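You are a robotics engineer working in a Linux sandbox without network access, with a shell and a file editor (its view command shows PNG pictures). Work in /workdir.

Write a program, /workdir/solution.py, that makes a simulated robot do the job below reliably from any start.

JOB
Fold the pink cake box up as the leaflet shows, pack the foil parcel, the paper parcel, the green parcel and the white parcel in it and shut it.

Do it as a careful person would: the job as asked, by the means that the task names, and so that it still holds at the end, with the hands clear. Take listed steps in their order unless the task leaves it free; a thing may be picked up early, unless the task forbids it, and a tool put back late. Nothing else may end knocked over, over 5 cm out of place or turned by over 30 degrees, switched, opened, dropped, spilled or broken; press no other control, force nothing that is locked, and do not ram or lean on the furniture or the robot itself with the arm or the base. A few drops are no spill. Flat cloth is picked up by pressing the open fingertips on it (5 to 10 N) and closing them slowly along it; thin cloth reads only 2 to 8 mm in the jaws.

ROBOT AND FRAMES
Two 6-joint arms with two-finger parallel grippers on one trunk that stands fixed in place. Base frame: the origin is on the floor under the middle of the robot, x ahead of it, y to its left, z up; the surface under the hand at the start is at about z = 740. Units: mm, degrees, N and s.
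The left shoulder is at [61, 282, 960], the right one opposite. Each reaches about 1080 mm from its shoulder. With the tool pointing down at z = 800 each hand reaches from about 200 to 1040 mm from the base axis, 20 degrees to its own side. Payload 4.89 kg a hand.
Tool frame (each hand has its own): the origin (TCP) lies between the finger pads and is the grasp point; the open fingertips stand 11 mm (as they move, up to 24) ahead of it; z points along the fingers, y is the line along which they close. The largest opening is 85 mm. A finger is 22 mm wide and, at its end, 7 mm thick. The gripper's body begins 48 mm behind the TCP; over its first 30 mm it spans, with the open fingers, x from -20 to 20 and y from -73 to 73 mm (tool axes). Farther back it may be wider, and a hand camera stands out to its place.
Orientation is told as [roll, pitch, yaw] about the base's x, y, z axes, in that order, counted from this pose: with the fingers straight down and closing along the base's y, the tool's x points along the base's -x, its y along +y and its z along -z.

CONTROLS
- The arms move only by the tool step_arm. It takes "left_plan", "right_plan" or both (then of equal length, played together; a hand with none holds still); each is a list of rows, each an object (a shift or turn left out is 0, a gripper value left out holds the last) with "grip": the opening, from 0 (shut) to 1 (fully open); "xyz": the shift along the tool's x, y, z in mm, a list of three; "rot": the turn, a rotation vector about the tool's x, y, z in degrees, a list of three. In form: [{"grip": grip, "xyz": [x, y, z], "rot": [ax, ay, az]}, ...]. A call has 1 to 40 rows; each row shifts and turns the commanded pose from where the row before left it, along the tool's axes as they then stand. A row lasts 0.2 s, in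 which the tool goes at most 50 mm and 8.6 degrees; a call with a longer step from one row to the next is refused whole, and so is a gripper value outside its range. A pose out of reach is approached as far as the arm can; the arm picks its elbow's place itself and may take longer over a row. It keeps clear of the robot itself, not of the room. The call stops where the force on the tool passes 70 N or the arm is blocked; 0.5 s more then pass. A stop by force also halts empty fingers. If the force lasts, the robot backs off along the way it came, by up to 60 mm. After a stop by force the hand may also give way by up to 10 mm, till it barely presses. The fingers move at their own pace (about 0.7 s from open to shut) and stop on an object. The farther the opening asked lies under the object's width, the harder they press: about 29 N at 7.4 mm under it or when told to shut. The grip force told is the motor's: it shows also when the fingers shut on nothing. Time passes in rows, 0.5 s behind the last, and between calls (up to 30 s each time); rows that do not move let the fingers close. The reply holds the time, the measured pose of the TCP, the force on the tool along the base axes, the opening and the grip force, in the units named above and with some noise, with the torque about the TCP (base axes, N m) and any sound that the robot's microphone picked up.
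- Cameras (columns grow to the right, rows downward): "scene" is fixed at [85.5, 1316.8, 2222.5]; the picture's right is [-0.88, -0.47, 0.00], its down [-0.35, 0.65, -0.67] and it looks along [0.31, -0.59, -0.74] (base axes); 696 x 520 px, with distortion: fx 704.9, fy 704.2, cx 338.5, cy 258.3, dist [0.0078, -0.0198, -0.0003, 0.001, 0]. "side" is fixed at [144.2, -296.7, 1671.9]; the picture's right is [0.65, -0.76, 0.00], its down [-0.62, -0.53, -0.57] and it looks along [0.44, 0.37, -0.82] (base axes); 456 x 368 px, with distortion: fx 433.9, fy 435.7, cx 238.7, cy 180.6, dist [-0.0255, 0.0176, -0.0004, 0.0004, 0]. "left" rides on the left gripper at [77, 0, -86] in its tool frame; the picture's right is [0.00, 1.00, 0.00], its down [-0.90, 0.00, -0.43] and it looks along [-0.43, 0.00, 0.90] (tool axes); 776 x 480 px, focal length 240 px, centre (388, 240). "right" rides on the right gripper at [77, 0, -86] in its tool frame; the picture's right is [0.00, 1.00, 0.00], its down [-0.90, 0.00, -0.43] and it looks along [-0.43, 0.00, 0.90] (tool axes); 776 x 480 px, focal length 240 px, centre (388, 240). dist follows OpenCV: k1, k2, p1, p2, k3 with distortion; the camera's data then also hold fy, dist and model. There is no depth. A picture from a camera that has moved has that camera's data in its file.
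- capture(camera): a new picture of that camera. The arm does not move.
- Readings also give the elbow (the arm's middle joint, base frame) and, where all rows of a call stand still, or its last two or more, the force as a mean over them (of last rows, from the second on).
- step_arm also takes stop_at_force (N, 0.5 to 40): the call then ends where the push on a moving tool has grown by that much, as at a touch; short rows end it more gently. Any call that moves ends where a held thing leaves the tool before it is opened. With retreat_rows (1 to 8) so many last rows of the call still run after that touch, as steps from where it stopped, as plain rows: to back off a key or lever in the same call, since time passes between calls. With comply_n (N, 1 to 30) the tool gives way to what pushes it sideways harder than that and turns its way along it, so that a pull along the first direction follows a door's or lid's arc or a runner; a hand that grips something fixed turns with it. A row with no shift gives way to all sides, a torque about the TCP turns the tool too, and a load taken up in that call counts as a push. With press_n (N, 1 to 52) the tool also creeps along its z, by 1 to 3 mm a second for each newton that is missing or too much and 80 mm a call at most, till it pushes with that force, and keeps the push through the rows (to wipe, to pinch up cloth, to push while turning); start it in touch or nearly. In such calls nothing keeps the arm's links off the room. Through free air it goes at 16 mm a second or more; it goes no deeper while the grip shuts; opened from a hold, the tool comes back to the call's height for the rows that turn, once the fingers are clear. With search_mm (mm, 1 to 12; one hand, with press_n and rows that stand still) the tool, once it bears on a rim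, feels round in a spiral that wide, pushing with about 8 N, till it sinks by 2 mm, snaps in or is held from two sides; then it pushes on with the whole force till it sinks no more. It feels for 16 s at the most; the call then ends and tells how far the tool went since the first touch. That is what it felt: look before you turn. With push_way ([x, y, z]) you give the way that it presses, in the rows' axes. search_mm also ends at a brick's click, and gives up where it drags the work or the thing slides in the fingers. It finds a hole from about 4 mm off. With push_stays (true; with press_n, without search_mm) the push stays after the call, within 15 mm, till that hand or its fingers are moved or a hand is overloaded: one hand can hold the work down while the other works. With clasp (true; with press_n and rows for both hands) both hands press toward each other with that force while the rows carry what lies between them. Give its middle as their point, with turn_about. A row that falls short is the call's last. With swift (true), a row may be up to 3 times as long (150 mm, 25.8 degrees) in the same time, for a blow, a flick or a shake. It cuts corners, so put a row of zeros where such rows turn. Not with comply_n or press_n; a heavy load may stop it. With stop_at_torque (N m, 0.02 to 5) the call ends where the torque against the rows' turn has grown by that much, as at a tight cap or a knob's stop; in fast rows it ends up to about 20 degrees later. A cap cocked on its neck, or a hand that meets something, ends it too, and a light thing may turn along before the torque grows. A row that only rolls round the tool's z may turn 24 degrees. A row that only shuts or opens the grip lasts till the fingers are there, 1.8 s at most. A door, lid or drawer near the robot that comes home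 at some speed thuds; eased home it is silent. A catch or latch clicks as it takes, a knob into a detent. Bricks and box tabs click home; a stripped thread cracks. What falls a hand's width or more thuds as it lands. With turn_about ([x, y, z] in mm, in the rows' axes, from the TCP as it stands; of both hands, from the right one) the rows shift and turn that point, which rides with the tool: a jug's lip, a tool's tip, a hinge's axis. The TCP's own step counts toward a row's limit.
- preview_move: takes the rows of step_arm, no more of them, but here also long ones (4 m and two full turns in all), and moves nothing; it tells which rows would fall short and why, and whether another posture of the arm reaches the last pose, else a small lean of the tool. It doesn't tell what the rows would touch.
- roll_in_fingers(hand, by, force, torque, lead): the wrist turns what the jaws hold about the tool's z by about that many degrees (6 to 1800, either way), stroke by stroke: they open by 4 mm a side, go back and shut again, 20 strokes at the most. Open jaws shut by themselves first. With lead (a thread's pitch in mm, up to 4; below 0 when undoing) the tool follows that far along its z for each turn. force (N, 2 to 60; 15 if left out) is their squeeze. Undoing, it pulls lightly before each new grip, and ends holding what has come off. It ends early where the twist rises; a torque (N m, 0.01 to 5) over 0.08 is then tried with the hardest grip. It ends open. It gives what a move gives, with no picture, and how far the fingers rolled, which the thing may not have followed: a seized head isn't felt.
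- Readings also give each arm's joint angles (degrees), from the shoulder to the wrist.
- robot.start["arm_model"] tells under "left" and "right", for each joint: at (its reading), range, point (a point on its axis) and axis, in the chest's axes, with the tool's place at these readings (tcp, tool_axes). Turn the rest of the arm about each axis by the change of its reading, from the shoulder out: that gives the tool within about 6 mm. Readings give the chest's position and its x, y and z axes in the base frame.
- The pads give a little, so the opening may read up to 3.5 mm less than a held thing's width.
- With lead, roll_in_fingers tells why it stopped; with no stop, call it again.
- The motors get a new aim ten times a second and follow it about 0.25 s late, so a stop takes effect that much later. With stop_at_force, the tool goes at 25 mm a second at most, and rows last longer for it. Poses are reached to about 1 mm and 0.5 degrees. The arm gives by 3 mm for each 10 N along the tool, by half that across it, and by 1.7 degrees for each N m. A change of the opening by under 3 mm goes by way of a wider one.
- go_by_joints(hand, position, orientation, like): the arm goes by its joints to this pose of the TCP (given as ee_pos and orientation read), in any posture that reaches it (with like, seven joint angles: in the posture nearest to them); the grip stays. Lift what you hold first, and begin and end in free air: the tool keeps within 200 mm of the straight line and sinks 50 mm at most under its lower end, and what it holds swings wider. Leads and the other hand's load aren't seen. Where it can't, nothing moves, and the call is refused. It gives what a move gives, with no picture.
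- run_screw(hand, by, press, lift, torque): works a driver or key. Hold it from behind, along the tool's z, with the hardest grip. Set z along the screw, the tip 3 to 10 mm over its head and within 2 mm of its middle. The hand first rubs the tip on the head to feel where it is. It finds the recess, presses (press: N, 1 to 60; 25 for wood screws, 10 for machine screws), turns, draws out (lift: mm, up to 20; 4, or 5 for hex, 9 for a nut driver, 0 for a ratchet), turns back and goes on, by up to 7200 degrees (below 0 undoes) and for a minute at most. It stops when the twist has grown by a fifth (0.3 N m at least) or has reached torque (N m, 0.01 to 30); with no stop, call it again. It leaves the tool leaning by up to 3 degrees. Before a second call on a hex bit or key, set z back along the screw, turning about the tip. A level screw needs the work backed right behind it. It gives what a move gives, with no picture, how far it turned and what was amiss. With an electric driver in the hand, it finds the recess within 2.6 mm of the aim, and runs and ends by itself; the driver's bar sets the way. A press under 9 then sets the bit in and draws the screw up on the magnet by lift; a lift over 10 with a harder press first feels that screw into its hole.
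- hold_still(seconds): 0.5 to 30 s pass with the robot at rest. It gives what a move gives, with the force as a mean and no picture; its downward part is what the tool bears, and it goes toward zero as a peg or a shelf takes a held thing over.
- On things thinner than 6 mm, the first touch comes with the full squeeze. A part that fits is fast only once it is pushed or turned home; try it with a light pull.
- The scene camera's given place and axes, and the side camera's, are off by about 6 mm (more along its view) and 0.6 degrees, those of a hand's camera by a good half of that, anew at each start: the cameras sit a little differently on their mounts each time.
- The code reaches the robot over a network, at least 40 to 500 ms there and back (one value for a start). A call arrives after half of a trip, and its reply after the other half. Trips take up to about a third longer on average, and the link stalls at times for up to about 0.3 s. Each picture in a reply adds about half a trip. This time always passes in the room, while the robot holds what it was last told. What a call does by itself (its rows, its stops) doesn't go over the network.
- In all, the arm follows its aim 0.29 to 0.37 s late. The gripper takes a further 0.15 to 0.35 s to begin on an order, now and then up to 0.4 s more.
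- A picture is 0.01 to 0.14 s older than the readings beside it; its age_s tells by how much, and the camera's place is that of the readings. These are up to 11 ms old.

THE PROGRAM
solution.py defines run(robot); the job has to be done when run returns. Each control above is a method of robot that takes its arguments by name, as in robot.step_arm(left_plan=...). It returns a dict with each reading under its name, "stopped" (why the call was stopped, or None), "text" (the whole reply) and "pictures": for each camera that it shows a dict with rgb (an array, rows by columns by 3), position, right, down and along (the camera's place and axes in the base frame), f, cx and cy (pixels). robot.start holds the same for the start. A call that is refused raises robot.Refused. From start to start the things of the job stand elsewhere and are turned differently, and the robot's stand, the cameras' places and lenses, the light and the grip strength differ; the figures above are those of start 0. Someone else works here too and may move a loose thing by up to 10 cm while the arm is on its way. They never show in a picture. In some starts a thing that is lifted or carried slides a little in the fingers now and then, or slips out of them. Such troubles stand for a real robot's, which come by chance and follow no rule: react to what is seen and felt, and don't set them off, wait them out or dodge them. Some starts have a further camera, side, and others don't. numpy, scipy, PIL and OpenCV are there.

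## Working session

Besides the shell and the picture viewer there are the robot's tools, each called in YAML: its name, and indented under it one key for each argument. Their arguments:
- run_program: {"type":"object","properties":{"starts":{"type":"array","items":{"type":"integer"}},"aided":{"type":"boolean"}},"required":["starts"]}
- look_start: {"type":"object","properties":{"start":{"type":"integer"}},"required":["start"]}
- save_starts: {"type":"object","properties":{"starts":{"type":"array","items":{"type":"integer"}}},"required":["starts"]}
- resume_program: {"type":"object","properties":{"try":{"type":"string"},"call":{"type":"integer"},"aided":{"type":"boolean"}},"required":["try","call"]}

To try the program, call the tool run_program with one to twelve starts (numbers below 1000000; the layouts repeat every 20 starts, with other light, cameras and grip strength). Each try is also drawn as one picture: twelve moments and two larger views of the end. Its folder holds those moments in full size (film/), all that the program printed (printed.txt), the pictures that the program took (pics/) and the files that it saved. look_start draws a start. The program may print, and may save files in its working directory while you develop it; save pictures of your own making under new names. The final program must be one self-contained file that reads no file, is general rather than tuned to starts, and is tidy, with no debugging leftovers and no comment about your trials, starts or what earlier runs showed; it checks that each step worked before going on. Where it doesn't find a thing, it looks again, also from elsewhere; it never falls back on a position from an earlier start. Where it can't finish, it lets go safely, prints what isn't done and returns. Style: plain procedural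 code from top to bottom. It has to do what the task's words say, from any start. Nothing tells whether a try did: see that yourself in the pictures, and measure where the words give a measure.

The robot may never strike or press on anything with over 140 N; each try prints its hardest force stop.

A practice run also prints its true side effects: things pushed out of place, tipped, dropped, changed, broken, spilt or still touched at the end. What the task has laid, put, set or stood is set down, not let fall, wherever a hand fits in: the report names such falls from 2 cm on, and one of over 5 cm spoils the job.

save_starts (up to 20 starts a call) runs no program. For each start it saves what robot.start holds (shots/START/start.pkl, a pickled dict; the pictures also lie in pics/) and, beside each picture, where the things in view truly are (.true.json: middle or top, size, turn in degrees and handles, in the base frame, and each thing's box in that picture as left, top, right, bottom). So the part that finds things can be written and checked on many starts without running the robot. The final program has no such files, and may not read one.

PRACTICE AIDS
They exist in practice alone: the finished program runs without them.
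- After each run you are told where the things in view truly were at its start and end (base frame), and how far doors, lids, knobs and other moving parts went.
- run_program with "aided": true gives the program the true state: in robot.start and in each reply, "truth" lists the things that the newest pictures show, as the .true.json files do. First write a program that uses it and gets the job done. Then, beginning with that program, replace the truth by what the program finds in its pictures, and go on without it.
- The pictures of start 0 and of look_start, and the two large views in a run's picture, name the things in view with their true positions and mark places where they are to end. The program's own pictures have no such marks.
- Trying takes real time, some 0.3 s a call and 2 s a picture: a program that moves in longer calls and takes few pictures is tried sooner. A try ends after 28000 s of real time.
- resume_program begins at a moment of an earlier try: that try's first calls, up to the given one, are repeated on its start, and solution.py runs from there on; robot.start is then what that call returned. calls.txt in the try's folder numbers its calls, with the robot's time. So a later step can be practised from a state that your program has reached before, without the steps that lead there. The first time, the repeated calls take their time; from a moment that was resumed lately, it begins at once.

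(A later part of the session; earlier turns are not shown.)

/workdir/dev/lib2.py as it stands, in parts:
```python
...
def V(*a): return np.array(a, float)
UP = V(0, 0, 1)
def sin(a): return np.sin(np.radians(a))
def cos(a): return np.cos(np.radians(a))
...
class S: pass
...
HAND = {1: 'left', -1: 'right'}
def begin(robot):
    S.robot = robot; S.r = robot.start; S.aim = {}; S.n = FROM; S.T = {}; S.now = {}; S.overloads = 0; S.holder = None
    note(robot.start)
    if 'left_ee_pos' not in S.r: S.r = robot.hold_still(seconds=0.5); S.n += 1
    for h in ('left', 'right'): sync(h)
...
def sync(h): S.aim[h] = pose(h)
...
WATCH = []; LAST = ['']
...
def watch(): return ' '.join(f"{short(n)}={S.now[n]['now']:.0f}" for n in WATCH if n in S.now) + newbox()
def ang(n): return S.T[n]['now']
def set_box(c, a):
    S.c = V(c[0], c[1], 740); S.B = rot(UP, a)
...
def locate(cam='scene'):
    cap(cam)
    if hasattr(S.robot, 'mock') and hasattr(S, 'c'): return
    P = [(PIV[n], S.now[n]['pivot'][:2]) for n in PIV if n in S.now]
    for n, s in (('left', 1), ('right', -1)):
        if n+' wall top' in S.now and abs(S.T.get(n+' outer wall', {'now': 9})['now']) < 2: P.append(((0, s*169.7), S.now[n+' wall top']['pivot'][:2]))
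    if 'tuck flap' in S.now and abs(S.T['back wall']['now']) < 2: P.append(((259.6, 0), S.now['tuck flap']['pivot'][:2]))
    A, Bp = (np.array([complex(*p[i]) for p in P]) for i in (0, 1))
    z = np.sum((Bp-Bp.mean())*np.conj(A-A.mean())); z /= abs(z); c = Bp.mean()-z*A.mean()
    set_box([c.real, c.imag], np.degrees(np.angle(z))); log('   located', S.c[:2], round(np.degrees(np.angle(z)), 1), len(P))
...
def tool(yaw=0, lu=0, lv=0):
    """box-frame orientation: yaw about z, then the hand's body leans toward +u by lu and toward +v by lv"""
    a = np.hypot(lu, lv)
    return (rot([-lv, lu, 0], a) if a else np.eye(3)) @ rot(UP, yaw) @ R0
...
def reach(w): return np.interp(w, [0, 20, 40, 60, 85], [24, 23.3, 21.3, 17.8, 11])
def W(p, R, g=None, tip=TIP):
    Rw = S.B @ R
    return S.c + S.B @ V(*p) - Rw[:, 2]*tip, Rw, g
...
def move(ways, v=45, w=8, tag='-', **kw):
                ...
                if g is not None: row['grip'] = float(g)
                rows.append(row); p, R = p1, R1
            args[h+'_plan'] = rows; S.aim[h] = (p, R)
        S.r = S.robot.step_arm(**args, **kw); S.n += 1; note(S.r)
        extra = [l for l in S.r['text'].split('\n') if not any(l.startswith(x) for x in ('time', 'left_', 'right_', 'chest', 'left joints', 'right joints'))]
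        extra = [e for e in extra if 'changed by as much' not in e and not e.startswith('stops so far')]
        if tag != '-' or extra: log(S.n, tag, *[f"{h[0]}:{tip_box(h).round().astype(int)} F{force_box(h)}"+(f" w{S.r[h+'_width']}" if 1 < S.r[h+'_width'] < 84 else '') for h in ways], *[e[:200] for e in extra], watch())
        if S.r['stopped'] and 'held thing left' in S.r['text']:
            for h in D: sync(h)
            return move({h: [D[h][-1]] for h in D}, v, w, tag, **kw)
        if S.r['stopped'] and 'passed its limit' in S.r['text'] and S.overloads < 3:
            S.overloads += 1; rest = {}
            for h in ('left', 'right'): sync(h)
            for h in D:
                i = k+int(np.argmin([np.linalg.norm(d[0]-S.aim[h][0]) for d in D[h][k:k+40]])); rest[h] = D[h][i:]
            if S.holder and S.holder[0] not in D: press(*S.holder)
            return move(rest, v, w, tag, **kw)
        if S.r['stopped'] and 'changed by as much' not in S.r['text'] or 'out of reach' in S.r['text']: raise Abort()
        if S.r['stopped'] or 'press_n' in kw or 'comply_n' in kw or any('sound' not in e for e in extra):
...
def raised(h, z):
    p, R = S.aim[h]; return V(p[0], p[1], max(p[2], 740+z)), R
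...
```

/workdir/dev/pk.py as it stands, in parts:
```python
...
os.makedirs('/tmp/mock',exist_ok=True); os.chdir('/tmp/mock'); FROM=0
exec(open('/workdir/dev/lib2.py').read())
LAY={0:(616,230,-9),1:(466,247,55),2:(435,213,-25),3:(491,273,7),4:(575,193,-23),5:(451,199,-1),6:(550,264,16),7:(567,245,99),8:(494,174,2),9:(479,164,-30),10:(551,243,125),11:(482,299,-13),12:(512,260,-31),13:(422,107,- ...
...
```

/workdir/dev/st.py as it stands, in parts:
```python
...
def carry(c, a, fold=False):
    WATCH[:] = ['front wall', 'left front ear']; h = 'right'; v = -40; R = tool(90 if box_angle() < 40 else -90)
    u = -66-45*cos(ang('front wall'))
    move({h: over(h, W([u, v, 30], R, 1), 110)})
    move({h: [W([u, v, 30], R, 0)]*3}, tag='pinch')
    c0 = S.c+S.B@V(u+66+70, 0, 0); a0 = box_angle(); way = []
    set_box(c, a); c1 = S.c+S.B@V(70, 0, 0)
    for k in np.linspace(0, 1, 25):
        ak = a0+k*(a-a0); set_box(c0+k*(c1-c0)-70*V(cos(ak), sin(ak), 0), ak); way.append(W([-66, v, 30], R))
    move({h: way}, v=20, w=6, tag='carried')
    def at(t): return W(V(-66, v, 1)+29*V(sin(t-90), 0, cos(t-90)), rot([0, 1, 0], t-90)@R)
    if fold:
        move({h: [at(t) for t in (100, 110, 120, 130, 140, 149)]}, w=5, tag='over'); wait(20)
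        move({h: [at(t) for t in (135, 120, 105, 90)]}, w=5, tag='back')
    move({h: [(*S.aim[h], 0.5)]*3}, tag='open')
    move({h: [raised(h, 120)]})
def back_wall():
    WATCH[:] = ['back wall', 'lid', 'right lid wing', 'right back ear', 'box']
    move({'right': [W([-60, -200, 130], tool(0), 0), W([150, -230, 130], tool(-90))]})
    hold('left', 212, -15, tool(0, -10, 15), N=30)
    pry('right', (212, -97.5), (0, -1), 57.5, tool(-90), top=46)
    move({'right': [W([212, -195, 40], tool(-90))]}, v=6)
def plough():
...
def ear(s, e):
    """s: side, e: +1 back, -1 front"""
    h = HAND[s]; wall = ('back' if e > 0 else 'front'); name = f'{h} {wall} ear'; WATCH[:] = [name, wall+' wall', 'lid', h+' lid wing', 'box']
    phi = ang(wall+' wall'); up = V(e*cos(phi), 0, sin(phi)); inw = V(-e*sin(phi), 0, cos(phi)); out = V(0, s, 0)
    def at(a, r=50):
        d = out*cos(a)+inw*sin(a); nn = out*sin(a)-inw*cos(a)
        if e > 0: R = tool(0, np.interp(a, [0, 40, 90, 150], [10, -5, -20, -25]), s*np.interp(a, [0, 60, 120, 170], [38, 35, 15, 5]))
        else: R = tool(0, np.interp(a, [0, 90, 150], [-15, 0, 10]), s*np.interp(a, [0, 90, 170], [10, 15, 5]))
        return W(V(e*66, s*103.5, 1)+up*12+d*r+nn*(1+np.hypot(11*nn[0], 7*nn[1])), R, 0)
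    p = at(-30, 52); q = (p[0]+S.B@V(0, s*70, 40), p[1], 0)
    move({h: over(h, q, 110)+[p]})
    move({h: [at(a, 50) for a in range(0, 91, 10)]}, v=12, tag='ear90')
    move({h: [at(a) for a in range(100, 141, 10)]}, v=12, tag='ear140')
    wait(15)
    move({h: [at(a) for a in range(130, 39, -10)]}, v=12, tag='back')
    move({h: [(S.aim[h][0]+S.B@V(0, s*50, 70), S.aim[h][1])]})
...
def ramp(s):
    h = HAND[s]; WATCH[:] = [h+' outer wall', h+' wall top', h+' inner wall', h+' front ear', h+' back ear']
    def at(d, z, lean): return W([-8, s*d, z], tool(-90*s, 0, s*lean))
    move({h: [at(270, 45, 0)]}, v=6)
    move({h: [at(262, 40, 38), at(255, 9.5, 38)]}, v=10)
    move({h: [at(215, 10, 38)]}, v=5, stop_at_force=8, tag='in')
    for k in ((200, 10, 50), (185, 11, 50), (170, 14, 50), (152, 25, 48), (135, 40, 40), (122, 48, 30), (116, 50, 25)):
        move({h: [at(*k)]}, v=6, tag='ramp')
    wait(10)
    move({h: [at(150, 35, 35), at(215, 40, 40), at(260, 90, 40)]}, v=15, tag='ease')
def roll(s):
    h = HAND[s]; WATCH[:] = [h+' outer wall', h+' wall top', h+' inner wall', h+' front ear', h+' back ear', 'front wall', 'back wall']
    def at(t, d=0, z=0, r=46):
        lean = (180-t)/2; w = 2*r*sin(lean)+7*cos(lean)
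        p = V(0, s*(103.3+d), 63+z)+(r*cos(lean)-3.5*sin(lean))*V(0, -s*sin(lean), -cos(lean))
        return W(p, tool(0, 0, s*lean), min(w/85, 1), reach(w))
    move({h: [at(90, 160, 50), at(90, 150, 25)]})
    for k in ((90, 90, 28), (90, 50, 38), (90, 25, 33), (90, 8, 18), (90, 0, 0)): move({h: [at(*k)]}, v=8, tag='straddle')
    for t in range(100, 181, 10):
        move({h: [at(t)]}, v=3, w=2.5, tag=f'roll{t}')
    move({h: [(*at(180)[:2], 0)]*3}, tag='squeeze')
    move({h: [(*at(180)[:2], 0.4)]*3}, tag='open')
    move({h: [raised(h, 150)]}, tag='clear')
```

```bash
cd /workdir && ./L | grep -v "plough[0-9]\|located\| ramp"
```

```text
/workdir/runs/024_start18/
14 cap scene BW=0 FW=65 LFE=-0 LOW=0 RBE=0 RFE=0 RIW=-0 ROW=0 RWT=-0 box546,198,741 90 t0
16 pinch r:[-86 -39 35] F[-0.1 0.7 5.2] w2.0 FW=90 LFE=-0 box547,178,741 90 t0
17 carried r:[-66 -41 35] F[-0.4 -1.3 6.6] w2.0 FW=90 LFE=-0 box480,239,741 -19 t0
18 over r:[-41 -41 20] F[-0.3 -2.2 6. ] w2.5 FW=147 LFE=-9 box476,239,741 -20 t0
20 back r:[-68 -40 35] F[-1.6 1.5 8. ] w2.3 FW=91 LFE=-8 box477,240,741 -20 t0
21 open r:[-68 -40 38] F[0.2 0.7 0. ] w42.6 FW=89 LFE=-8 box478,239,741 -20 t0
23 cap scene BW=-0 FW=89 LFE=-8 LOW=0 LWT=0 RBE=0 RFE=-8 RIW=-0 ROW=0 RWT=0 box478,239,741 -20 t0
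27 hold l:[209 -13 3] F[-7. -1.8 28.3] BW=-0 LID=0 RLW=0 RBE=0
30 edge r:[212 -166 0] F[0.6 -0.8 -0.2] BW=-0 LID=0 RLW=0 RBE=0
32 pried r:[214 -142 45] F[1.1 -6.1 6.5] BW=-0 LID=0 RLW=53 RBE=0 box479,241,741 -20 t0
36 hold l:[-34 0 5] F[0.9 -2.5 22.3] BW=-0 RLW=23 RBE=0
38 in r:[210 -139 8] F[-0.6 -1.1 1. ] BW=-0 LID=-0 RLW=34
50 over r:[37 -50 43] F[6.7 -0.5 1.9] BW=133 LID=-22 RLW=24
51 over r:[28 -50 35] F[9.5 -2.7 5.7] BW=144 LID=-40 RLW=24
52 over r:[23 -51 28] F[13.2 -5.9 12.5] BW=154 LID=-54 RLW=24
54 back r:[124 -59 38] F[-0.3 0.4 -0.1] BW=87 LID=-29 RLW=24 TF=-0 box480,246,741 -16 t0
57 cap scene LLW=0 LID=-29 RBE=-34 RFE=-8 RIW=-0 RLW=24 ROW=0 RWT=0 TF=-0 box480,245,741 -16 t0
59 pinch r:[-69 -39 28] F[1.3 0.3 0.7] w2.0 FW=90 LFE=-8 box477,242,741 -20 t0
60 carried r:[-66 -40 29] F[-0.4 -0.5 0.2] w2.0 FW=90 LFE=-8 box510,280,742 0 t1
61 open r:[-66 -40 32] F[0.6 -0.5 0.1] w43.1 FW=89 LFE=-8 box510,280,741 0 t0
63 cap scene BW=84 FW=89 LFE=-8 LID=-32 RBE=-31 RFE=-8 RIW=-0 RLW=24 ROW=0 RWT=-0 box510,280,741 0 t0
66 hold r:[0 -203 5] F[-4.1 -1.8 20.6] FW=89
68 ear90 l:[-16 115 13] F[-3.6 6.5 4.8] LFE=90 box515,279,741 -1 t0
69 ear140 l:[-26 73 9] F[-0.1 0.2 0.7] LFE=148 FW=88
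71 back l:[-43 148 11] F[0.2 0.5 0.6] LFE=71 box514,279,741 -1 t0
74 ear90 l:[18 113 15] F[0. -1.3 0.8] LBE=-35
75 ear140 l:[28 73 14] F[0.9 -1.3 -0.5] LBE=-35 BW=85 box513,279,741 -1 t0
77 back l:[43 149 12] F[0. -0.6 0. ] LBE=-34 box514,279,741 -1 t0
81 hold l:[0 206 5] F[-5.1 -5.1 19.8] LBE=-34
83 ear90 r:[-17 -114 7] F[-0.6 -3.1 2.1] RFE=104 box519,281,741 0 t0
84 ear140 r:[-25 -73 4] F[0. 0. -0.6] RFE=150 FW=87
86 back r:[-43 -149 5] F[0.8 0.2 0.8] RFE=89 box518,281,741 0 t0
89 ear90 r:[18 -112 9] F[1.1 0.3 0.4] RBE=-35 box517,282,741 0 t0
90 ear140 r:[27 -72 8] F[-0.3 0.8 0.1] RBE=-35 BW=84
92 back r:[43 -149 6] F[0.8 -0.5 -0.2] RBE=-35 box513,281,741 -1 t0
94 cap scene LBE=-34 LFE=72 LIW=0 LOW=-0 LWT=-0 RBE=-35 RIW=0 RLW=24 ROW=1 RWT=0 box513,281,741 -1 t0
99 hold l:[-8 44 5] F[-6.2 -3.5 26.2] RWT=0 RIW=0 FW=82 BW=84
102 edge r:[-8 -246 0] F[0.3 0.6 0.2] ROW=0 RWT=0 RIW=0 RFE=72 FW=82 BW=84 box513,282,741 -1 t0
104 pried r:[-9 -213 48] F[0.1 -1.5 0.8] ROW=0 RWT=14 RIW=46 RFE=72 FW=82 BW=84 box514,284,741 -1 t0
107 in r:[-9 -215 9] F[0.8 -0.1 -0.2] ROW=4 RWT=3 RIW=25 RFE=72
116 ease r:[-8 -259 89] F[-0.4 0.4 1.1] RWT=1 RIW=19 RFE=89
118 straddle r:[0 -172 69] F[-0.4 0.5 -0.4] w70.2 ROW=60 RWT=2 RIW=21 RFE=89 RBE=-34 FW=80 BW=84
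119 straddle r:[-1 -132 80] F[-0.2 0.1 0.1] w70.2 ROW=81 RWT=2 RIW=22 RFE=89 RBE=-34 FW=80 BW=84
120 straddle r:[0 -108 75] F[0. 0.1 -0.1] w70.2 ROW=90 RWT=6 RIW=29 RFE=91 RBE=-34 FW=80 BW=84
121 straddle r:[0 -92 61] F[0.6 -0.7 1.6] w70.7 ROW=94 RWT=13 RIW=46 RFE=110 RBE=-34 FW=80 BW=84
122 straddle r:[0 -83 43] F[0.8 -0.7 0.9] w70.7 ROW=96 RWT=15 RIW=71 RFE=126 RBE=-34 FW=80 BW=84
123 roll100 r:[0 -82 40] F[-0.6 1.5 3.9] w65.3 ROW=94 RWT=12 RIW=86 RFE=114 RBE=-34 FW=80 BW=84
124 roll110 r:[-1 -83 42] F[-1.9 3.2 12.9] w61.8 ROW=94 RWT=11 RIW=89 RFE=113 RBE=-34 FW=80 BW=84
125 roll120 r:[-1 -83 44] F[-3. 2.3 21.4] w57.8 ROW=94 RWT=11 RIW=91 RFE=112 RBE=-34 FW=81 BW=84
126 roll130 r:[0 -83 46] F[-3.7 6.2 31.1] w52.4 ROW=93 RWT=10 RIW=94 RFE=110 RBE=-34 FW=82 BW=84
127 roll140 r:[0 -83 48] F[-6.5 10.7 39.3] w47.2 ROW=93 RWT=8 RIW=99 RFE=108 RBE=-34 FW=82 BW=84
128 roll150 r:[0 -85 47] F[-8.4 10. 42.6] w46.7 ROW=92 RWT=8 RIW=103 RFE=105 RBE=-34 FW=83 BW=84
129 roll160 r:[0 -95 19] F[0.1 2.7 0.3] w23.3 ROW=90 RWT=25 RIW=137 RFE=90 RBE=-34 FW=85 BW=84
130 roll170 r:[0 -99 18] F[-1.1 2.3 -0.6] w15.5 ROW=90 RWT=40 RIW=132 RFE=90 RBE=-34 FW=86 BW=84
131 roll180 r:[0 -101 17] F[0.7 6.4 -1.7] w9.1 ROW=90 RWT=50 RIW=129 RFE=90 RBE=-34 FW=86 BW=84
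132 squeeze r:[0 -101 17] F[0.8 8.8 -0.7] w6.2 ROW=90 RWT=52 RIW=127 RFE=90 RBE=-34 FW=86 BW=84 box515,283,741 -1 t0
133 open r:[0 -101 20] F[0.3 0.1 -0.3] w34.4 ROW=90 RWT=41 RIW=122 RFE=90 RBE=-34 FW=86 BW=84
134 clear r:[0 -104 129] F[-0.4 0.2 0. ] w34.4 RWT=26 RIW=76 RFE=88 FW=86 BW=84
135 cap scene BW=84 FW=86 LBE=-34 LFE=72 LOW=0 LWT=-0 RFE=88 RIW=76 RLW=24 RWT=26 box515,283,741 -1 t0
```

```bash
cd /workdir && python3 - <<'E'
s=open('dev/st.py').read()
s=s.replace("def at(a, r=50):","def at(a, r=46):").replace("+up*12+","+up*18+").replace("at(a, 50) for a in range(0, 91, 10)","at(a) for a in range(a0+10, 91, 10)").replace("p = at(-30, 52)","a0 = -60 if e > 0 else -30; p = at(a0, 48)")
s=s.replace("np.interp(a, [0, 40, 90, 150], [10, -5, -20, -25]), s*np.interp(a, [0, 60, 120, 170], [38, 35, 15, 5])","np.interp(a, [-60, 0, 40, 90, 150], [20, 10, -5, -20, -25]), s*np.interp(a, [0, 60, 120, 170], [38, 35, 15, 5])")
s=s.replace("WATCH[:] = [name, wall+' wall', 'lid', h+' lid wing', 'box']","WATCH[:] = [name, wall+' wall']")
s=s.replace("""    move({h: [(*S.aim[h], 0.5)]*3}, tag='open')""","""    else: move({h: [at(87)]})
    move({h: [(*S.aim[h], 0.5)]*3}, tag='open')""")
a=s.index("def roll(s)")
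s=s[:a]+'''def roll(s):
    h = HAND[s]; WATCH[:] = [h+' outer wall', h+' wall top', h+' inner wall', h+' front ear', h+' back ear', 'front wall', 'back wall']
    def at(t, d=0, z=0, r=50, slack=0):
        """t: how far the inner wall has turned; d, z: shift of the whole; slack: the inner finger alone stands farther out"""
        lean = (180-t)/2; w = 2*r*sin(lean)+7*cos(lean)-slack
        p = V(0, s*(103.3+d+slack/2*cos(lean)), 64+z-slack/2*sin(lean)*0)+(r*cos(lean)-3.5*sin(lean))*V(0, -s*sin(lean), -cos(lean))
        return W(p, tool(0, 0, s*lean), min(w/85, 1), reach(w))
    move({h: [at(90, 160, 50), at(90, 150, 25)]})
    for k in ((90, 95, 28), (90, 55, 42), (90, 28, 38), (90, 10, 24), (90, 3, 12), (90, 7, 4, 50, 3)): move({h: [at(*k)]}, v=8, tag='straddle')
    for t in range(100, 181, 10):
        move({h: [at(t, np.interp(t, [100, 130, 170], [6, 4, 0]), np.interp(t, [140, 180], [0, 6]), 50, np.interp(t, [100, 160], [5, 0]))]}, v=3, w=2.5, tag=f'roll{t}')
    move({h: [(*at(180, 0, 6)[:2], 0.03)]*3}, tag='squeeze')
    move({h: [at(180, 0, -3)[:2]]}, v=1.5, tag='down')
    move({h: [(*S.aim[h], 0.3)]*3}, tag='open')
    move({h: [raised(h, 150)]}, tag='clear')
'''
open('dev/st.py','w').write(s)
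E
./B 56 "locate(); carry((510,280),0); locate(); ears(); locate(); side(-1); ramp(-1); roll(-1); locate()"; BOX=480,243,-18 python3 dev/mock.py 18
```

```text
call 54 {'right low': (3, 'cam')}
call 55 {'right low': (3, 'cam')}
call 56 {'right low': (5, 'cam')}
mock ok
```

resume_program:
  try: "024_start18"
  call: 56
  aided: true

```text
start 18: the program crashed; ended at 204 s after 1 calls; force stops 0; side effects: none; picture: runs/025_start18/film.png
truly, at the start (base frame, mm): pink cake box middle [545.0, 197.0, 741.0], turned 0.0 degrees; foil parcel middle [434.0, -179.0, 754.0], turned -87.0 degrees; pink cake box inside top [545.0, 201.0, 742.0], turned 0.0 degrees; paper parcel middle [496.0, -174.0, 754.0], turned -88.0 degrees; green parcel middle [558.0, -169.0, 754.0], turned -89.0 degrees; white parcel middle [620.0, -164.0, 754.0], turned -90.0 degrees; pink cake box right outer wall middle [683.0, 196.0, 741.0], turned to 0.0 degrees (shut 90.0, open 0.0); pink cake box right wall top middle [718.0, 196.0, 741.0], turned to 0.0 degrees (shut 90.0, open 0.0); pink cake box right back ear middle [679.0, 292.0, 741.0], turned to 0.0 degrees (shut 90.0, open 0.0); pink cake box right inner wall middle [751.0, 196.0, 741.0], turned to 0.0 degrees (shut 90.0, open 0.0); pink cake box right front ear middle [678.0, 99.0, 741.0], turned to -0.0 degrees (shut 90.0, open 0.0); serving tray middle [527.0, -172.0, 745.0], turned -88.0 degrees; pink cake box back wall middle [546.0, 295.0, 741.0], turned to -0.0 degrees (shut 90.0, open 0.0); pink cake box front wall middle [545.0, 99.0, 741.0], turned to 0.0 degrees (shut 90.0, open 0.0); pink cake box right lid wing middle [668.0, 393.0, 741.0], turned to 0.0 degrees (shut 90.0, open 0.0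); pink cake box lid middle [546.0, 391.0, 741.0], turned to 0.0 degrees (shut 90.0, open 0.0)
truly, at the end (base frame, mm): pink cake box middle [480.0, 245.0, 741.0], turned -106.0 degrees; foil parcel middle [434.0, -179.0, 754.0], turned -87.0 degrees; pink cake box inside top [484.0, 244.0, 742.0], turned -106.0 degrees; paper parcel middle [496.0, -174.0, 754.0], turned -88.0 degrees; green parcel middle [558.0, -169.0, 754.0], turned -89.0 degrees; white parcel middle [620.0, -164.0, 754.0], turned -90.0 degrees; pink cake box right lid wing middle [541.0, 103.0, 866.0], turned to 23.9 degrees (shut 90.0, open 0.0); pink cake box right inner wall middle [423.0, 48.0, 741.0], turned to -0.0 degrees (shut 90.0, open 0.0); serving tray middle [527.0, -172.0, 745.0], turned -88.0 degrees; pink cake box right wall top middle [432.0, 80.0, 741.0], turned to 0.0 degrees (shut 90.0, open 0.0); pink cake box right back ear middle [526.0, 99.0, 770.0], turned to -34.1 degrees (shut 90.0, open 0.0); pink cake box right outer wall middle [442.0, 113.0, 741.0], turned to 0.0 degrees (shut 90.0, open 0.0); pink cake box right front ear middle [374.0, 138.0, 771.0], turned to -8.0 degrees (shut 90.0, open 0.0); pink cake box tuck flap middle [631.0, 202.0, 938.0], turned to -0.5 degrees (shut 90.0, open 0.0); pink cake box lid middle [582.0, 216.0, 859.0], turned to -29.4 degrees (shut 90.0, open 0.0); pink cake box left lid wing middle [617.0, 333.0, 861.0], turned to 0.2 degrees (shut 90.0, open 0.0)
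truly, parts that move: pink cake box right outer wall turns from 90 (shut) to 0 (open) degrees: 0 at the start, 0 to 0.1 on the way, 0 at the end; pink cake box right wall top turns from 90 (shut) to 0 (open) degrees: 0 at the start, 0 to 0 on the way, 0 at the end; pink cake box right back ear turns from 90 (shut) to 0 (open) degrees: 0 at the start, -61.5 to 0.1 on the way, -34.1 at the end; pink cake box right inner wall turns from 90 (shut) to 0 (open) degrees: 0 at the start, 0 to 0 on the way, -0 at the end; pink cake box right front ear turns from 90 (shut) to 0 (open) degrees: -0 at the start, -19.2 to -0 on the way, -8 at the end; pink cake box back wall turns from 90 (shut) to 0 (open) degrees: -0 at the start, -0.1 to 158.4 on the way, 86.3 at the end; pink cake box front wall turns from 90 (shut) to 0 (open) degrees: 0 at the start, 0 to 148.9 on the way, 85.8 at the end; pink cake box right lid wing turns from 90 (shut) to 0 (open) degrees: 0 at the start, 0 to 53.1 on the way, 23.9 at the end
Traceback (most recent call last):
  File "solution.py", line 251, in run
    locate(); carry((510,280),0); locate(); ears(); locate(); side(-1); ramp(-1); roll(-1); locate()
    ~~~~~~^^
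  File "solution.py", line 49, in locate
    if 'tuck flap' in S.now and abs(S.T['back wall']['now']) < 2: P.append(((259.6, 0), S.now['tuck flap']['pivot'][:2]))
                                    ~~~^^^^^^^^^^^^^
KeyError: 'back wall'
```

```bash
cd /workdir && ./L | grep -v "plough[0-9]\|located\| ramp"
```

```text
/workdir/runs/025_start18/
57 cap scene LLW=0 LID=-29 RBE=-34 RFE=-8 RIW=-0 RLW=24 ROW=0 RWT=0 TF=-0 box480,245,741 -16 t0
```

```bash
cd /workdir && python3 - <<'E'
s=open('dev/lib2.py').read()
s=s.replace("    if 'tuck flap' in S.now and abs(S.T['back wall']['now']) < 2: P.append(((259.6, 0), S.now['tuck flap']['pivot'][:2]))\n","""    if 'tuck flap' in S.now and abs(S.now['tuck flap']['pivot'][2]-741) < 2: P.append(((259.6, 0), S.now['tuck flap']['pivot'][:2]))
    if len(P) < 3 and 'pink cake box' in S.now:
        b = S.now['pink cake box']; set_box(b['centre'], b['yaw']+90); return
""")
s=s.replace("def ang(n): return S.T[n]['now']","def ang(n): return S.T[n]['now'] if n in S.T else 86")
s=s.replace("if n+' wall top' in S.now and abs(S.T.get(n+' outer wall', {'now': 9})['now']) < 2:","if n+' wall top' in S.now and abs(S.now[n+' wall top']['pivot'][2]-741) < 2:")
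open('dev/lib2.py','w').write(s)
E
./B 56 "locate(); carry((510,280),0); locate(); ears(); locate(); side(-1); ramp(-1); roll(-1); locate()"
```

```text
(no output)
```

resume_program:
  try: "024_start18"
  call: 56
  aided: true

```text
start 18: the program ran to its end; ended at 456 s after 82 calls; force stops 0; side effects: cake box is still touched; picture: runs/026_start18/film.png
truly, at the start (base frame, mm): pink cake box middle [545.0, 197.0, 741.0], turned 0.0 degrees; foil parcel middle [434.0, -179.0, 754.0], turned -87.0 degrees; pink cake box inside top [545.0, 201.0, 742.0], turned 0.0 degrees; paper parcel middle [496.0, -174.0, 754.0], turned -88.0 degrees; green parcel middle [558.0, -169.0, 754.0], turned -89.0 degrees; white parcel middle [620.0, -164.0, 754.0], turned -90.0 degrees; pink cake box right outer wall middle [683.0, 196.0, 741.0], turned to 0.0 degrees (shut 90.0, open 0.0); pink cake box right wall top middle [718.0, 196.0, 741.0], turned to 0.0 degrees (shut 90.0, open 0.0); pink cake box right back ear middle [679.0, 292.0, 741.0], turned to 0.0 degrees (shut 90.0, open 0.0); pink cake box right inner wall middle [751.0, 196.0, 741.0], turned to 0.0 degrees (shut 90.0, open 0.0); pink cake box right front ear middle [678.0, 99.0, 741.0], turned to -0.0 degrees (shut 90.0, open 0.0); serving tray middle [527.0, -172.0, 745.0], turned -88.0 degrees; pink cake box back wall middle [546.0, 295.0, 741.0], turned to -0.0 degrees (shut 90.0, open 0.0); pink cake box front wall middle [545.0, 99.0, 741.0], turned to 0.0 degrees (shut 90.0, open 0.0); pink cake box right lid wing middle [668.0, 393.0, 741.0], turned to 0.0 degrees (shut 90.0, open 0.0); pink cake box lid middle [546.0, 391.0, 741.0], turned to 0.0 degrees (shut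 90.0, open 0.0)
truly, at the end (base frame, mm): pink cake box middle [512.0, 315.0, 741.0], turned -91.0 degrees; foil parcel middle [434.0, -179.0, 754.0], turned -87.0 degrees; pink cake box inside top [516.0, 315.0, 742.0], turned -91.0 degrees; paper parcel middle [496.0, -174.0, 754.0], turned -88.0 degrees; green parcel middle [558.0, -169.0, 754.0], turned -89.0 degrees; white parcel middle [620.0, -164.0, 754.0], turned -90.0 degrees; pink cake box front wall middle [446.0, 316.0, 773.0], turned to 89.5 degrees (shut 90.0, open 0.0); pink cake box back wall middle [582.0, 313.0, 773.0], turned to 83.3 degrees (shut 90.0, open 0.0); pink cake box left front ear middle [478.0, 422.0, 772.0], turned to 83.0 degrees (shut 90.0, open 0.0); pink cake box left back ear middle [555.0, 421.0, 775.0], turned to 83.5 degrees (shut 90.0, open 0.0); pink cake box right lid wing middle [618.0, 193.0, 863.0], turned to 23.7 degrees (shut 90.0, open 0.0); pink cake box left outer wall middle [515.0, 453.0, 741.0], turned to 0.1 degrees (shut 90.0, open 0.0); pink cake box right front ear middle [467.0, 194.0, 772.0], turned to 51.7 degrees (shut 90.0, open 0.0); pink cake box right back ear middle [594.0, 184.0, 770.0], turned to -30.3 degrees (shut 90.0, open 0.0); pink cake box right outer wall middle [510.0, 177.0, 741.0], turned to 0.0 degrees (shut 90.0, open 0.0); pink cake box right wall top middle [509.0, 142.0, 741.0], turned to -0.1 degrees (shut 90.0, open 0.0)
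truly, parts that move: pink cake box right outer wall turns from 90 (shut) to 0 (open) degrees: 0 at the start, -0.1 to 0.1 on the way, 0 at the end; pink cake box right wall top turns from 90 (shut) to 0 (open) degrees: 0 at the start, -0.1 to 0 on the way, -0.1 at the end; pink cake box right back ear turns from 90 (shut) to 0 (open) degrees: 0 at the start, -34.1 to 0 on the way, -30.3 at the end; pink cake box right inner wall turns from 90 (shut) to 0 (open) degrees: 0 at the start, 0 to 0.3 on the way, 0.1 at the end; pink cake box right front ear turns from 90 (shut) to 0 (open) degrees: -0 at the start, -8 to 89.1 on the way, 51.7 at the end; pink cake box back wall turns from 90 (shut) to 0 (open) degrees: -0 at the start, -0 to 86.2 on the way, 83.3 at the end; pink cake box front wall turns from 90 (shut) to 0 (open) degrees: 0 at the start, 0 to 90.1 on the way, 89.5 at the end; pink cake box right lid wing turns from 90 (shut) to 0 (open) degrees: 0 at the start, 0 to 23.9 on the way, 23.7 at the end
```

```bash
cd /workdir && ./L | grep -v "plough[0-9]\|located\| ramp"
```

```text
/workdir/runs/026_start18/
57 cap scene LLW=0 LID=-29 RBE=-34 RFE=-8 RIW=-0 RLW=24 ROW=0 RWT=0 TF=-0 box480,245,741 -16 t0
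59 pinch r:[-69 -40 29] F[-0.1 0.1 -1.1] w2.0 FW=90 LFE=-8 box477,246,741 -16 t0
60 carried r:[-67 -41 30] F[0.2 1. -1. ] w2.0 FW=90 LFE=-8 box508,280,742 0 t1
62 open r:[-69 -41 33] F[0.5 -0.2 0.7] w43.0 FW=86 LFE=-8 box509,280,741 0 t0
64 cap scene BW=84 FW=86 LFE=-8 LID=-32 RBE=-32 RFE=-8 RIW=-0 RLW=24 ROW=0 RWT=-0 box509,280,741 0 t0
67 hold r:[-1 -205 5] F[-4.4 -2.3 19.9] FW=86
69 ear90 l:[-22 113 23] F[-0.1 0.6 1. ] LFE=91
70 ear140 l:[-29 76 22] F[0.1 -0.1 0.1] LFE=140 FW=88
72 back l:[-45 147 21] F[-0.1 -0.4 0.4] LFE=83
75 ear90 l:[24 113 24] F[0.2 -0.4 0.3] LBE=89
76 ear140 l:[31 77 23] F[-0.2 0.6 -0.2] LBE=141 BW=84
78 back l:[47 148 22] F[0.1 0.7 -1.3] LBE=84
82 hold l:[1 206 5] F[-1.8 -4. 19.5] LBE=84
84 ear90 r:[-21 -115 13] F[-1.1 -5.1 3.3] RFE=89 box510,281,741 0 t0
85 ear140 r:[-28 -81 15] F[-0.8 -18.2 8.1] RFE=89 box512,315,741 -1 t0
87 back r:[-45 -146 11] F[0.6 -1. 0.1] RFE=52
90 ear90 r:[21 -113 16] F[0.4 0.5 0.2] RBE=-30
91 ear140 r:[30 -76 15] F[0. 0.3 0.3] RBE=-30
93 back r:[47 -146 13] F[1.1 -0.1 0.6] RBE=-30
95 cap scene LBE=84 LFE=83 LIW=1 LOW=-0 LWT=-1 RBE=-30 RIW=0 RLW=24 ROW=0 RWT=-0 box512,315,741 -1 t0
100 hold l:[-8 44 5] F[-3.5 -0.7 27.5] ROW=0 RIW=0 RFE=52 FW=90 BW=83 box512,314,741 -1 t0
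103 edge r:[-8 -249 0] F[0.3 0.6 0.7] ROW=0 RWT=-0 RIW=0 RFE=52 FW=90 BW=83
105 pried r:[-8 -139 47] F[0. -0.5 -0.2] ROW=0 RWT=-0 RIW=0 RFE=52 RBE=-30 FW=90 BW=83
108 in r:[-7 -216 10] F[-1. 0.3 0.2] ROW=0 RWT=-0 RIW=0 RFE=52
117 ease r:[-7 -261 88] F[0.1 0.2 -0.1] ROW=0 RIW=0 RFE=52 box512,315,741 -1 t0
119 straddle r:[1 -174 67] F[-0.6 -0.8 0.3] w75.4 ROW=0 RWT=-0 RIW=0 RFE=52 RBE=-30 FW=90 BW=83
120 straddle r:[1 -135 82] F[0. 0.6 -0.5] w75.4 ROW=0 RWT=-0 RIW=0 RFE=52 RBE=-30 FW=90 BW=83
121 straddle r:[2 -109 77] F[0.2 0. -0.6] w75.4 ROW=0 RWT=-0 RIW=0 RFE=52 RBE=-30 FW=90 BW=83
122 straddle r:[2 -91 64] F[0.3 -0.8 0.5] w75.4 ROW=0 RWT=-0 RIW=0 RFE=52 RBE=-30 FW=90 BW=83
123 straddle r:[2 -83 51] F[-0.1 -0.2 0.2] w75.4 ROW=0 RWT=-0 RIW=0 RFE=52 RBE=-30 FW=90 BW=83
124 straddle r:[1 -89 44] F[0.5 -0.4 0.2] w72.4 ROW=0 RWT=-0 RIW=0 RFE=52 RBE=-30 FW=90 BW=83
125 roll100 r:[2 -89 36] F[-0.7 -0.4 0.2] w64.3 ROW=0 RWT=-0 RIW=0 RFE=52 RBE=-30 FW=90 BW=83
126 roll110 r:[1 -88 31] F[0.5 -0.1 -0.4] w59.5 ROW=0 RWT=-0 RIW=0 RFE=52 RBE=-30 FW=90 BW=83
127 roll120 r:[1 -89 27] F[-0.7 0.6 -0.7] w52.2 ROW=0 RWT=-0 RIW=0 RFE=52 RBE=-30 FW=90 BW=83
128 roll130 r:[2 -90 23] F[-0.5 -0.3 -0.3] w46.5 ROW=0 RWT=-0 RIW=0 RFE=52 RBE=-30 FW=90 BW=83
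129 roll140 r:[2 -91 20] F[-0.3 -0.7 0.8] w39.7 ROW=0 RWT=-0 RIW=0 RFE=52 RBE=-30 FW=90 BW=83
130 roll150 r:[2 -93 19] F[0.1 -0.5 1.3] w31.7 ROW=0 RWT=-0 RIW=0 RFE=52 RBE=-30 FW=90 BW=83
131 roll160 r:[2 -96 18] F[0.1 -0.5 -0.5] w24.7 ROW=0 RWT=-0 RIW=0 RFE=52 RBE=-30 FW=90 BW=83
132 roll170 r:[2 -99 19] F[-0.1 -0.3 0.3] w15.5 ROW=0 RWT=-0 RIW=0 RFE=52 RBE=-30 FW=90 BW=83
133 roll180 r:[1 -103 20] F[-0.6 -0.3 -0.5] w7.4 ROW=0 RWT=-0 RIW=0 RFE=52 RBE=-30 FW=90 BW=83
134 squeeze r:[1 -103 20] F[-0.5 -0.6 -0.1] w2.3 ROW=0 RWT=-0 RIW=0 RFE=52 RBE=-30 FW=90 BW=83
135 down r:[1 -104 9] F[0.2 0.5 0.2] w2.3 ROW=0 RWT=-0 RIW=0 RFE=52 RBE=-30 FW=90 BW=83
136 open r:[2 -103 11] F[-0.2 0.2 -0.4] w25.7 ROW=0 RWT=-0 RIW=0 RFE=52 RBE=-30 FW=90 BW=83
137 clear r:[1 -104 126] F[0.4 0.1 -0.5] w24.9 ROW=0 RWT=-0 RFE=52 RBE=-30 FW=90 BW=83
138 cap scene BW=83 FW=90 LBE=84 LFE=83 LOW=0 RBE=-30 RFE=52 RLW=24 ROW=0 RWT=-0 box512,315,741 -1 t0
```

```bash
cd /workdir
python3 - <<'E'
s=open('dev/lib2.py').read()
s=s.replace("S.overloads = 0;","S.overloads = 0; S.dirty = {'left', 'right'};")
s=s.replace("""            for h in D: sync(h)
            if S.r['stopped']: break
    return S.r['stopped']""","""            for h in D: sync(h); S.dirty.add(h)
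            if S.r['stopped']: return S.r['stopped']
    for h in D:
        if h in S.dirty and not kw and np.linalg.norm(S.r[h+'_wrist_force']) < 2.5 and v > 9:
            S.dirty.remove(h); move({h: [(S.aim[h][0]+UP*2, S.aim[h][1])]}, v=0.7); sync(h)""")
open('dev/lib2.py','w').write(s)
s=open('dev/st.py').read()
s=s.replace("phi = ang(wall+' wall');","phi = 82;")
s=s.replace("""    move({h: [at(a) for a in range(a0+10, 91, 10)]}, v=12, tag='ear90')
    move({h: [at(a) for a in range(100, 141, 10)]}, v=12, tag='ear140')""","""    move({h: [at(a) for a in range(a0+10, 71, 10)]}, v=12, tag='ear70')
    for k in range(3):
        if not move({h: [(at(a)[0]+UP*k*4, at(a)[1]) for a in range(80, 141, 10)]}, v=5, stop_at_force=5, tag='ear140'): break
        move({h: [at(55)]})""")
s=s.replace("else: move({h: [at(87)]})","else: move({h: [at(85)]})")
s=s.replace("move({h: [at(270, 45, 0)]}, v=6)","move({h: [at(270, 45, 0)]}, v=10)").replace("move({'right': [W([212, -195, 40], tool(-90))]}, v=6)","move({'right': [W([212, -195, 40], tool(-90))]}, v=10)")
open('dev/st.py','w').write(s)
E
./B 56 "locate(); carry((510,280),0); locate(); ears(); locate(); side(-1); ramp(-1); roll(-1); locate()"; BOX=480,243,-18 python3 dev/mock.py 18
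```

```text
call 27 {'left low': (-2, 'cam')}
call 28 {'left low': (-2, 'cam')}
call 52 {'right low': (0, 'knuckle')}
call 53 {'right low': (-3, 'knuckle')}
call 54 {'right low': (-3, 'knuckle')}
call 55 {'right low': (-1, 'knuckle')}
call 60 {'right low': (3, 'cam')}
call 61 {'right low': (3, 'cam')}
call 62 {'right low': (5, 'cam')}
mock ok
```

resume_program:
  try: "024_start18"
  call: 56
  aided: true

```text
start 18: the program ran to its end; ended at 588 s after 143 calls; force stops 4, the hardest at 74 N; side effects: cake box is still touched; cake box front is still touched; cake box left front ear is still touched; picture: runs/027_start18/film.png
truly, at the start (base frame, mm): pink cake box middle [545.0, 197.0, 741.0], turned 0.0 degrees; foil parcel middle [434.0, -179.0, 754.0], turned -87.0 degrees; pink cake box inside top [545.0, 201.0, 742.0], turned 0.0 degrees; paper parcel middle [496.0, -174.0, 754.0], turned -88.0 degrees; green parcel middle [558.0, -169.0, 754.0], turned -89.0 degrees; white parcel middle [620.0, -164.0, 754.0], turned -90.0 degrees; pink cake box right outer wall middle [683.0, 196.0, 741.0], turned to 0.0 degrees (shut 90.0, open 0.0); pink cake box right wall top middle [718.0, 196.0, 741.0], turned to 0.0 degrees (shut 90.0, open 0.0); pink cake box right back ear middle [679.0, 292.0, 741.0], turned to 0.0 degrees (shut 90.0, open 0.0); pink cake box right inner wall middle [751.0, 196.0, 741.0], turned to 0.0 degrees (shut 90.0, open 0.0); pink cake box right front ear middle [678.0, 99.0, 741.0], turned to -0.0 degrees (shut 90.0, open 0.0); serving tray middle [527.0, -172.0, 745.0], turned -88.0 degrees; pink cake box back wall middle [546.0, 295.0, 741.0], turned to -0.0 degrees (shut 90.0, open 0.0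); pink cake box front wall middle [545.0, 99.0, 741.0], turned to 0.0 degrees (shut 90.0, open 0.0); pink cake box right lid wing middle [668.0, 393.0, 741.0], turned to 0.0 degrees (shut 90.0, open 0.0); pink cake box lid middle [546.0, 391.0, 741.0], turned to 0.0 degrees (shut 90.0, open 0.0)
truly, at the end (base frame, mm): pink cake box middle [555.0, 279.0, 741.0], turned -66.0 degrees; foil parcel middle [434.0, -179.0, 754.0], turned -87.0 degrees; pink cake box inside top [558.0, 280.0, 742.0], turned -66.0 degrees; paper parcel middle [496.0, -174.0, 754.0], turned -88.0 degrees; green parcel middle [558.0, -169.0, 754.0], turned -89.0 degrees; white parcel middle [620.0, -164.0, 754.0], turned -90.0 degrees; pink cake box left front ear middle [469.0, 372.0, 771.0], turned to 56.5 degrees (shut 90.0, open 0.0); pink cake box left outer wall middle [499.0, 405.0, 741.0], turned to -0.0 degrees (shut 90.0, open 0.0); pink cake box right front ear middle [549.0, 131.0, 771.0], turned to 0.8 degrees (shut 90.0, open 0.0); pink cake box front wall middle [495.0, 252.0, 773.0], turned to 91.8 degrees (shut 90.0, open 0.0); pink cake box left wall top middle [485.0, 436.0, 741.0], turned to 1.1 degrees (shut 90.0, open 0.0); pink cake box left back ear middle [565.0, 429.0, 771.0], turned to -0.9 degrees (shut 90.0, open 0.0); pink cake box back wall middle [619.0, 307.0, 773.0], turned to 82.6 degrees (shut 90.0, open 0.0); pink cake box right outer wall middle [610.0, 152.0, 741.0], turned to 0.2 degrees (shut 90.0, open 0.0); pink cake box left inner wall middle [471.0, 467.0, 742.0], turned to -0.0 degrees (shut 90.0, open 0.0); pink cake box right wall top middle [624.0, 121.0, 741.0], turned to -0.5 degrees (shut 90.0, open 0.0)
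truly, parts that move: pink cake box right outer wall turns from 90 (shut) to 0 (open) degrees: 0 at the start, 0 to 1.9 on the way, 0.2 at the end; pink cake box right wall top turns from 90 (shut) to 0 (open) degrees: 0 at the start, -0.7 to 0 on the way, -0.5 at the end; pink cake box right back ear turns from 90 (shut) to 0 (open) degrees: 0 at the start, -34.1 to 0 on the way, -28.3 at the end; pink cake box right inner wall turns from 90 (shut) to 0 (open) degrees: 0 at the start, 0 to 0.7 on the way, 0.5 at the end; pink cake box right front ear turns from 90 (shut) to 0 (open) degrees: -0 at the start, -12.3 to 0.9 on the way, 0.8 at the end; pink cake box back wall turns from 90 (shut) to 0 (open) degrees: -0 at the start, -0 to 86.2 on the way, 82.6 at the end; pink cake box front wall turns from 90 (shut) to 0 (open) degrees: 0 at the start, 0 to 92 on the way, 91.8 at the end; pink cake box right lid wing turns from 90 (shut) to 0 (open) degrees: 0 at the start, 0 to 23.9 on the way, 23.7 at the end
```

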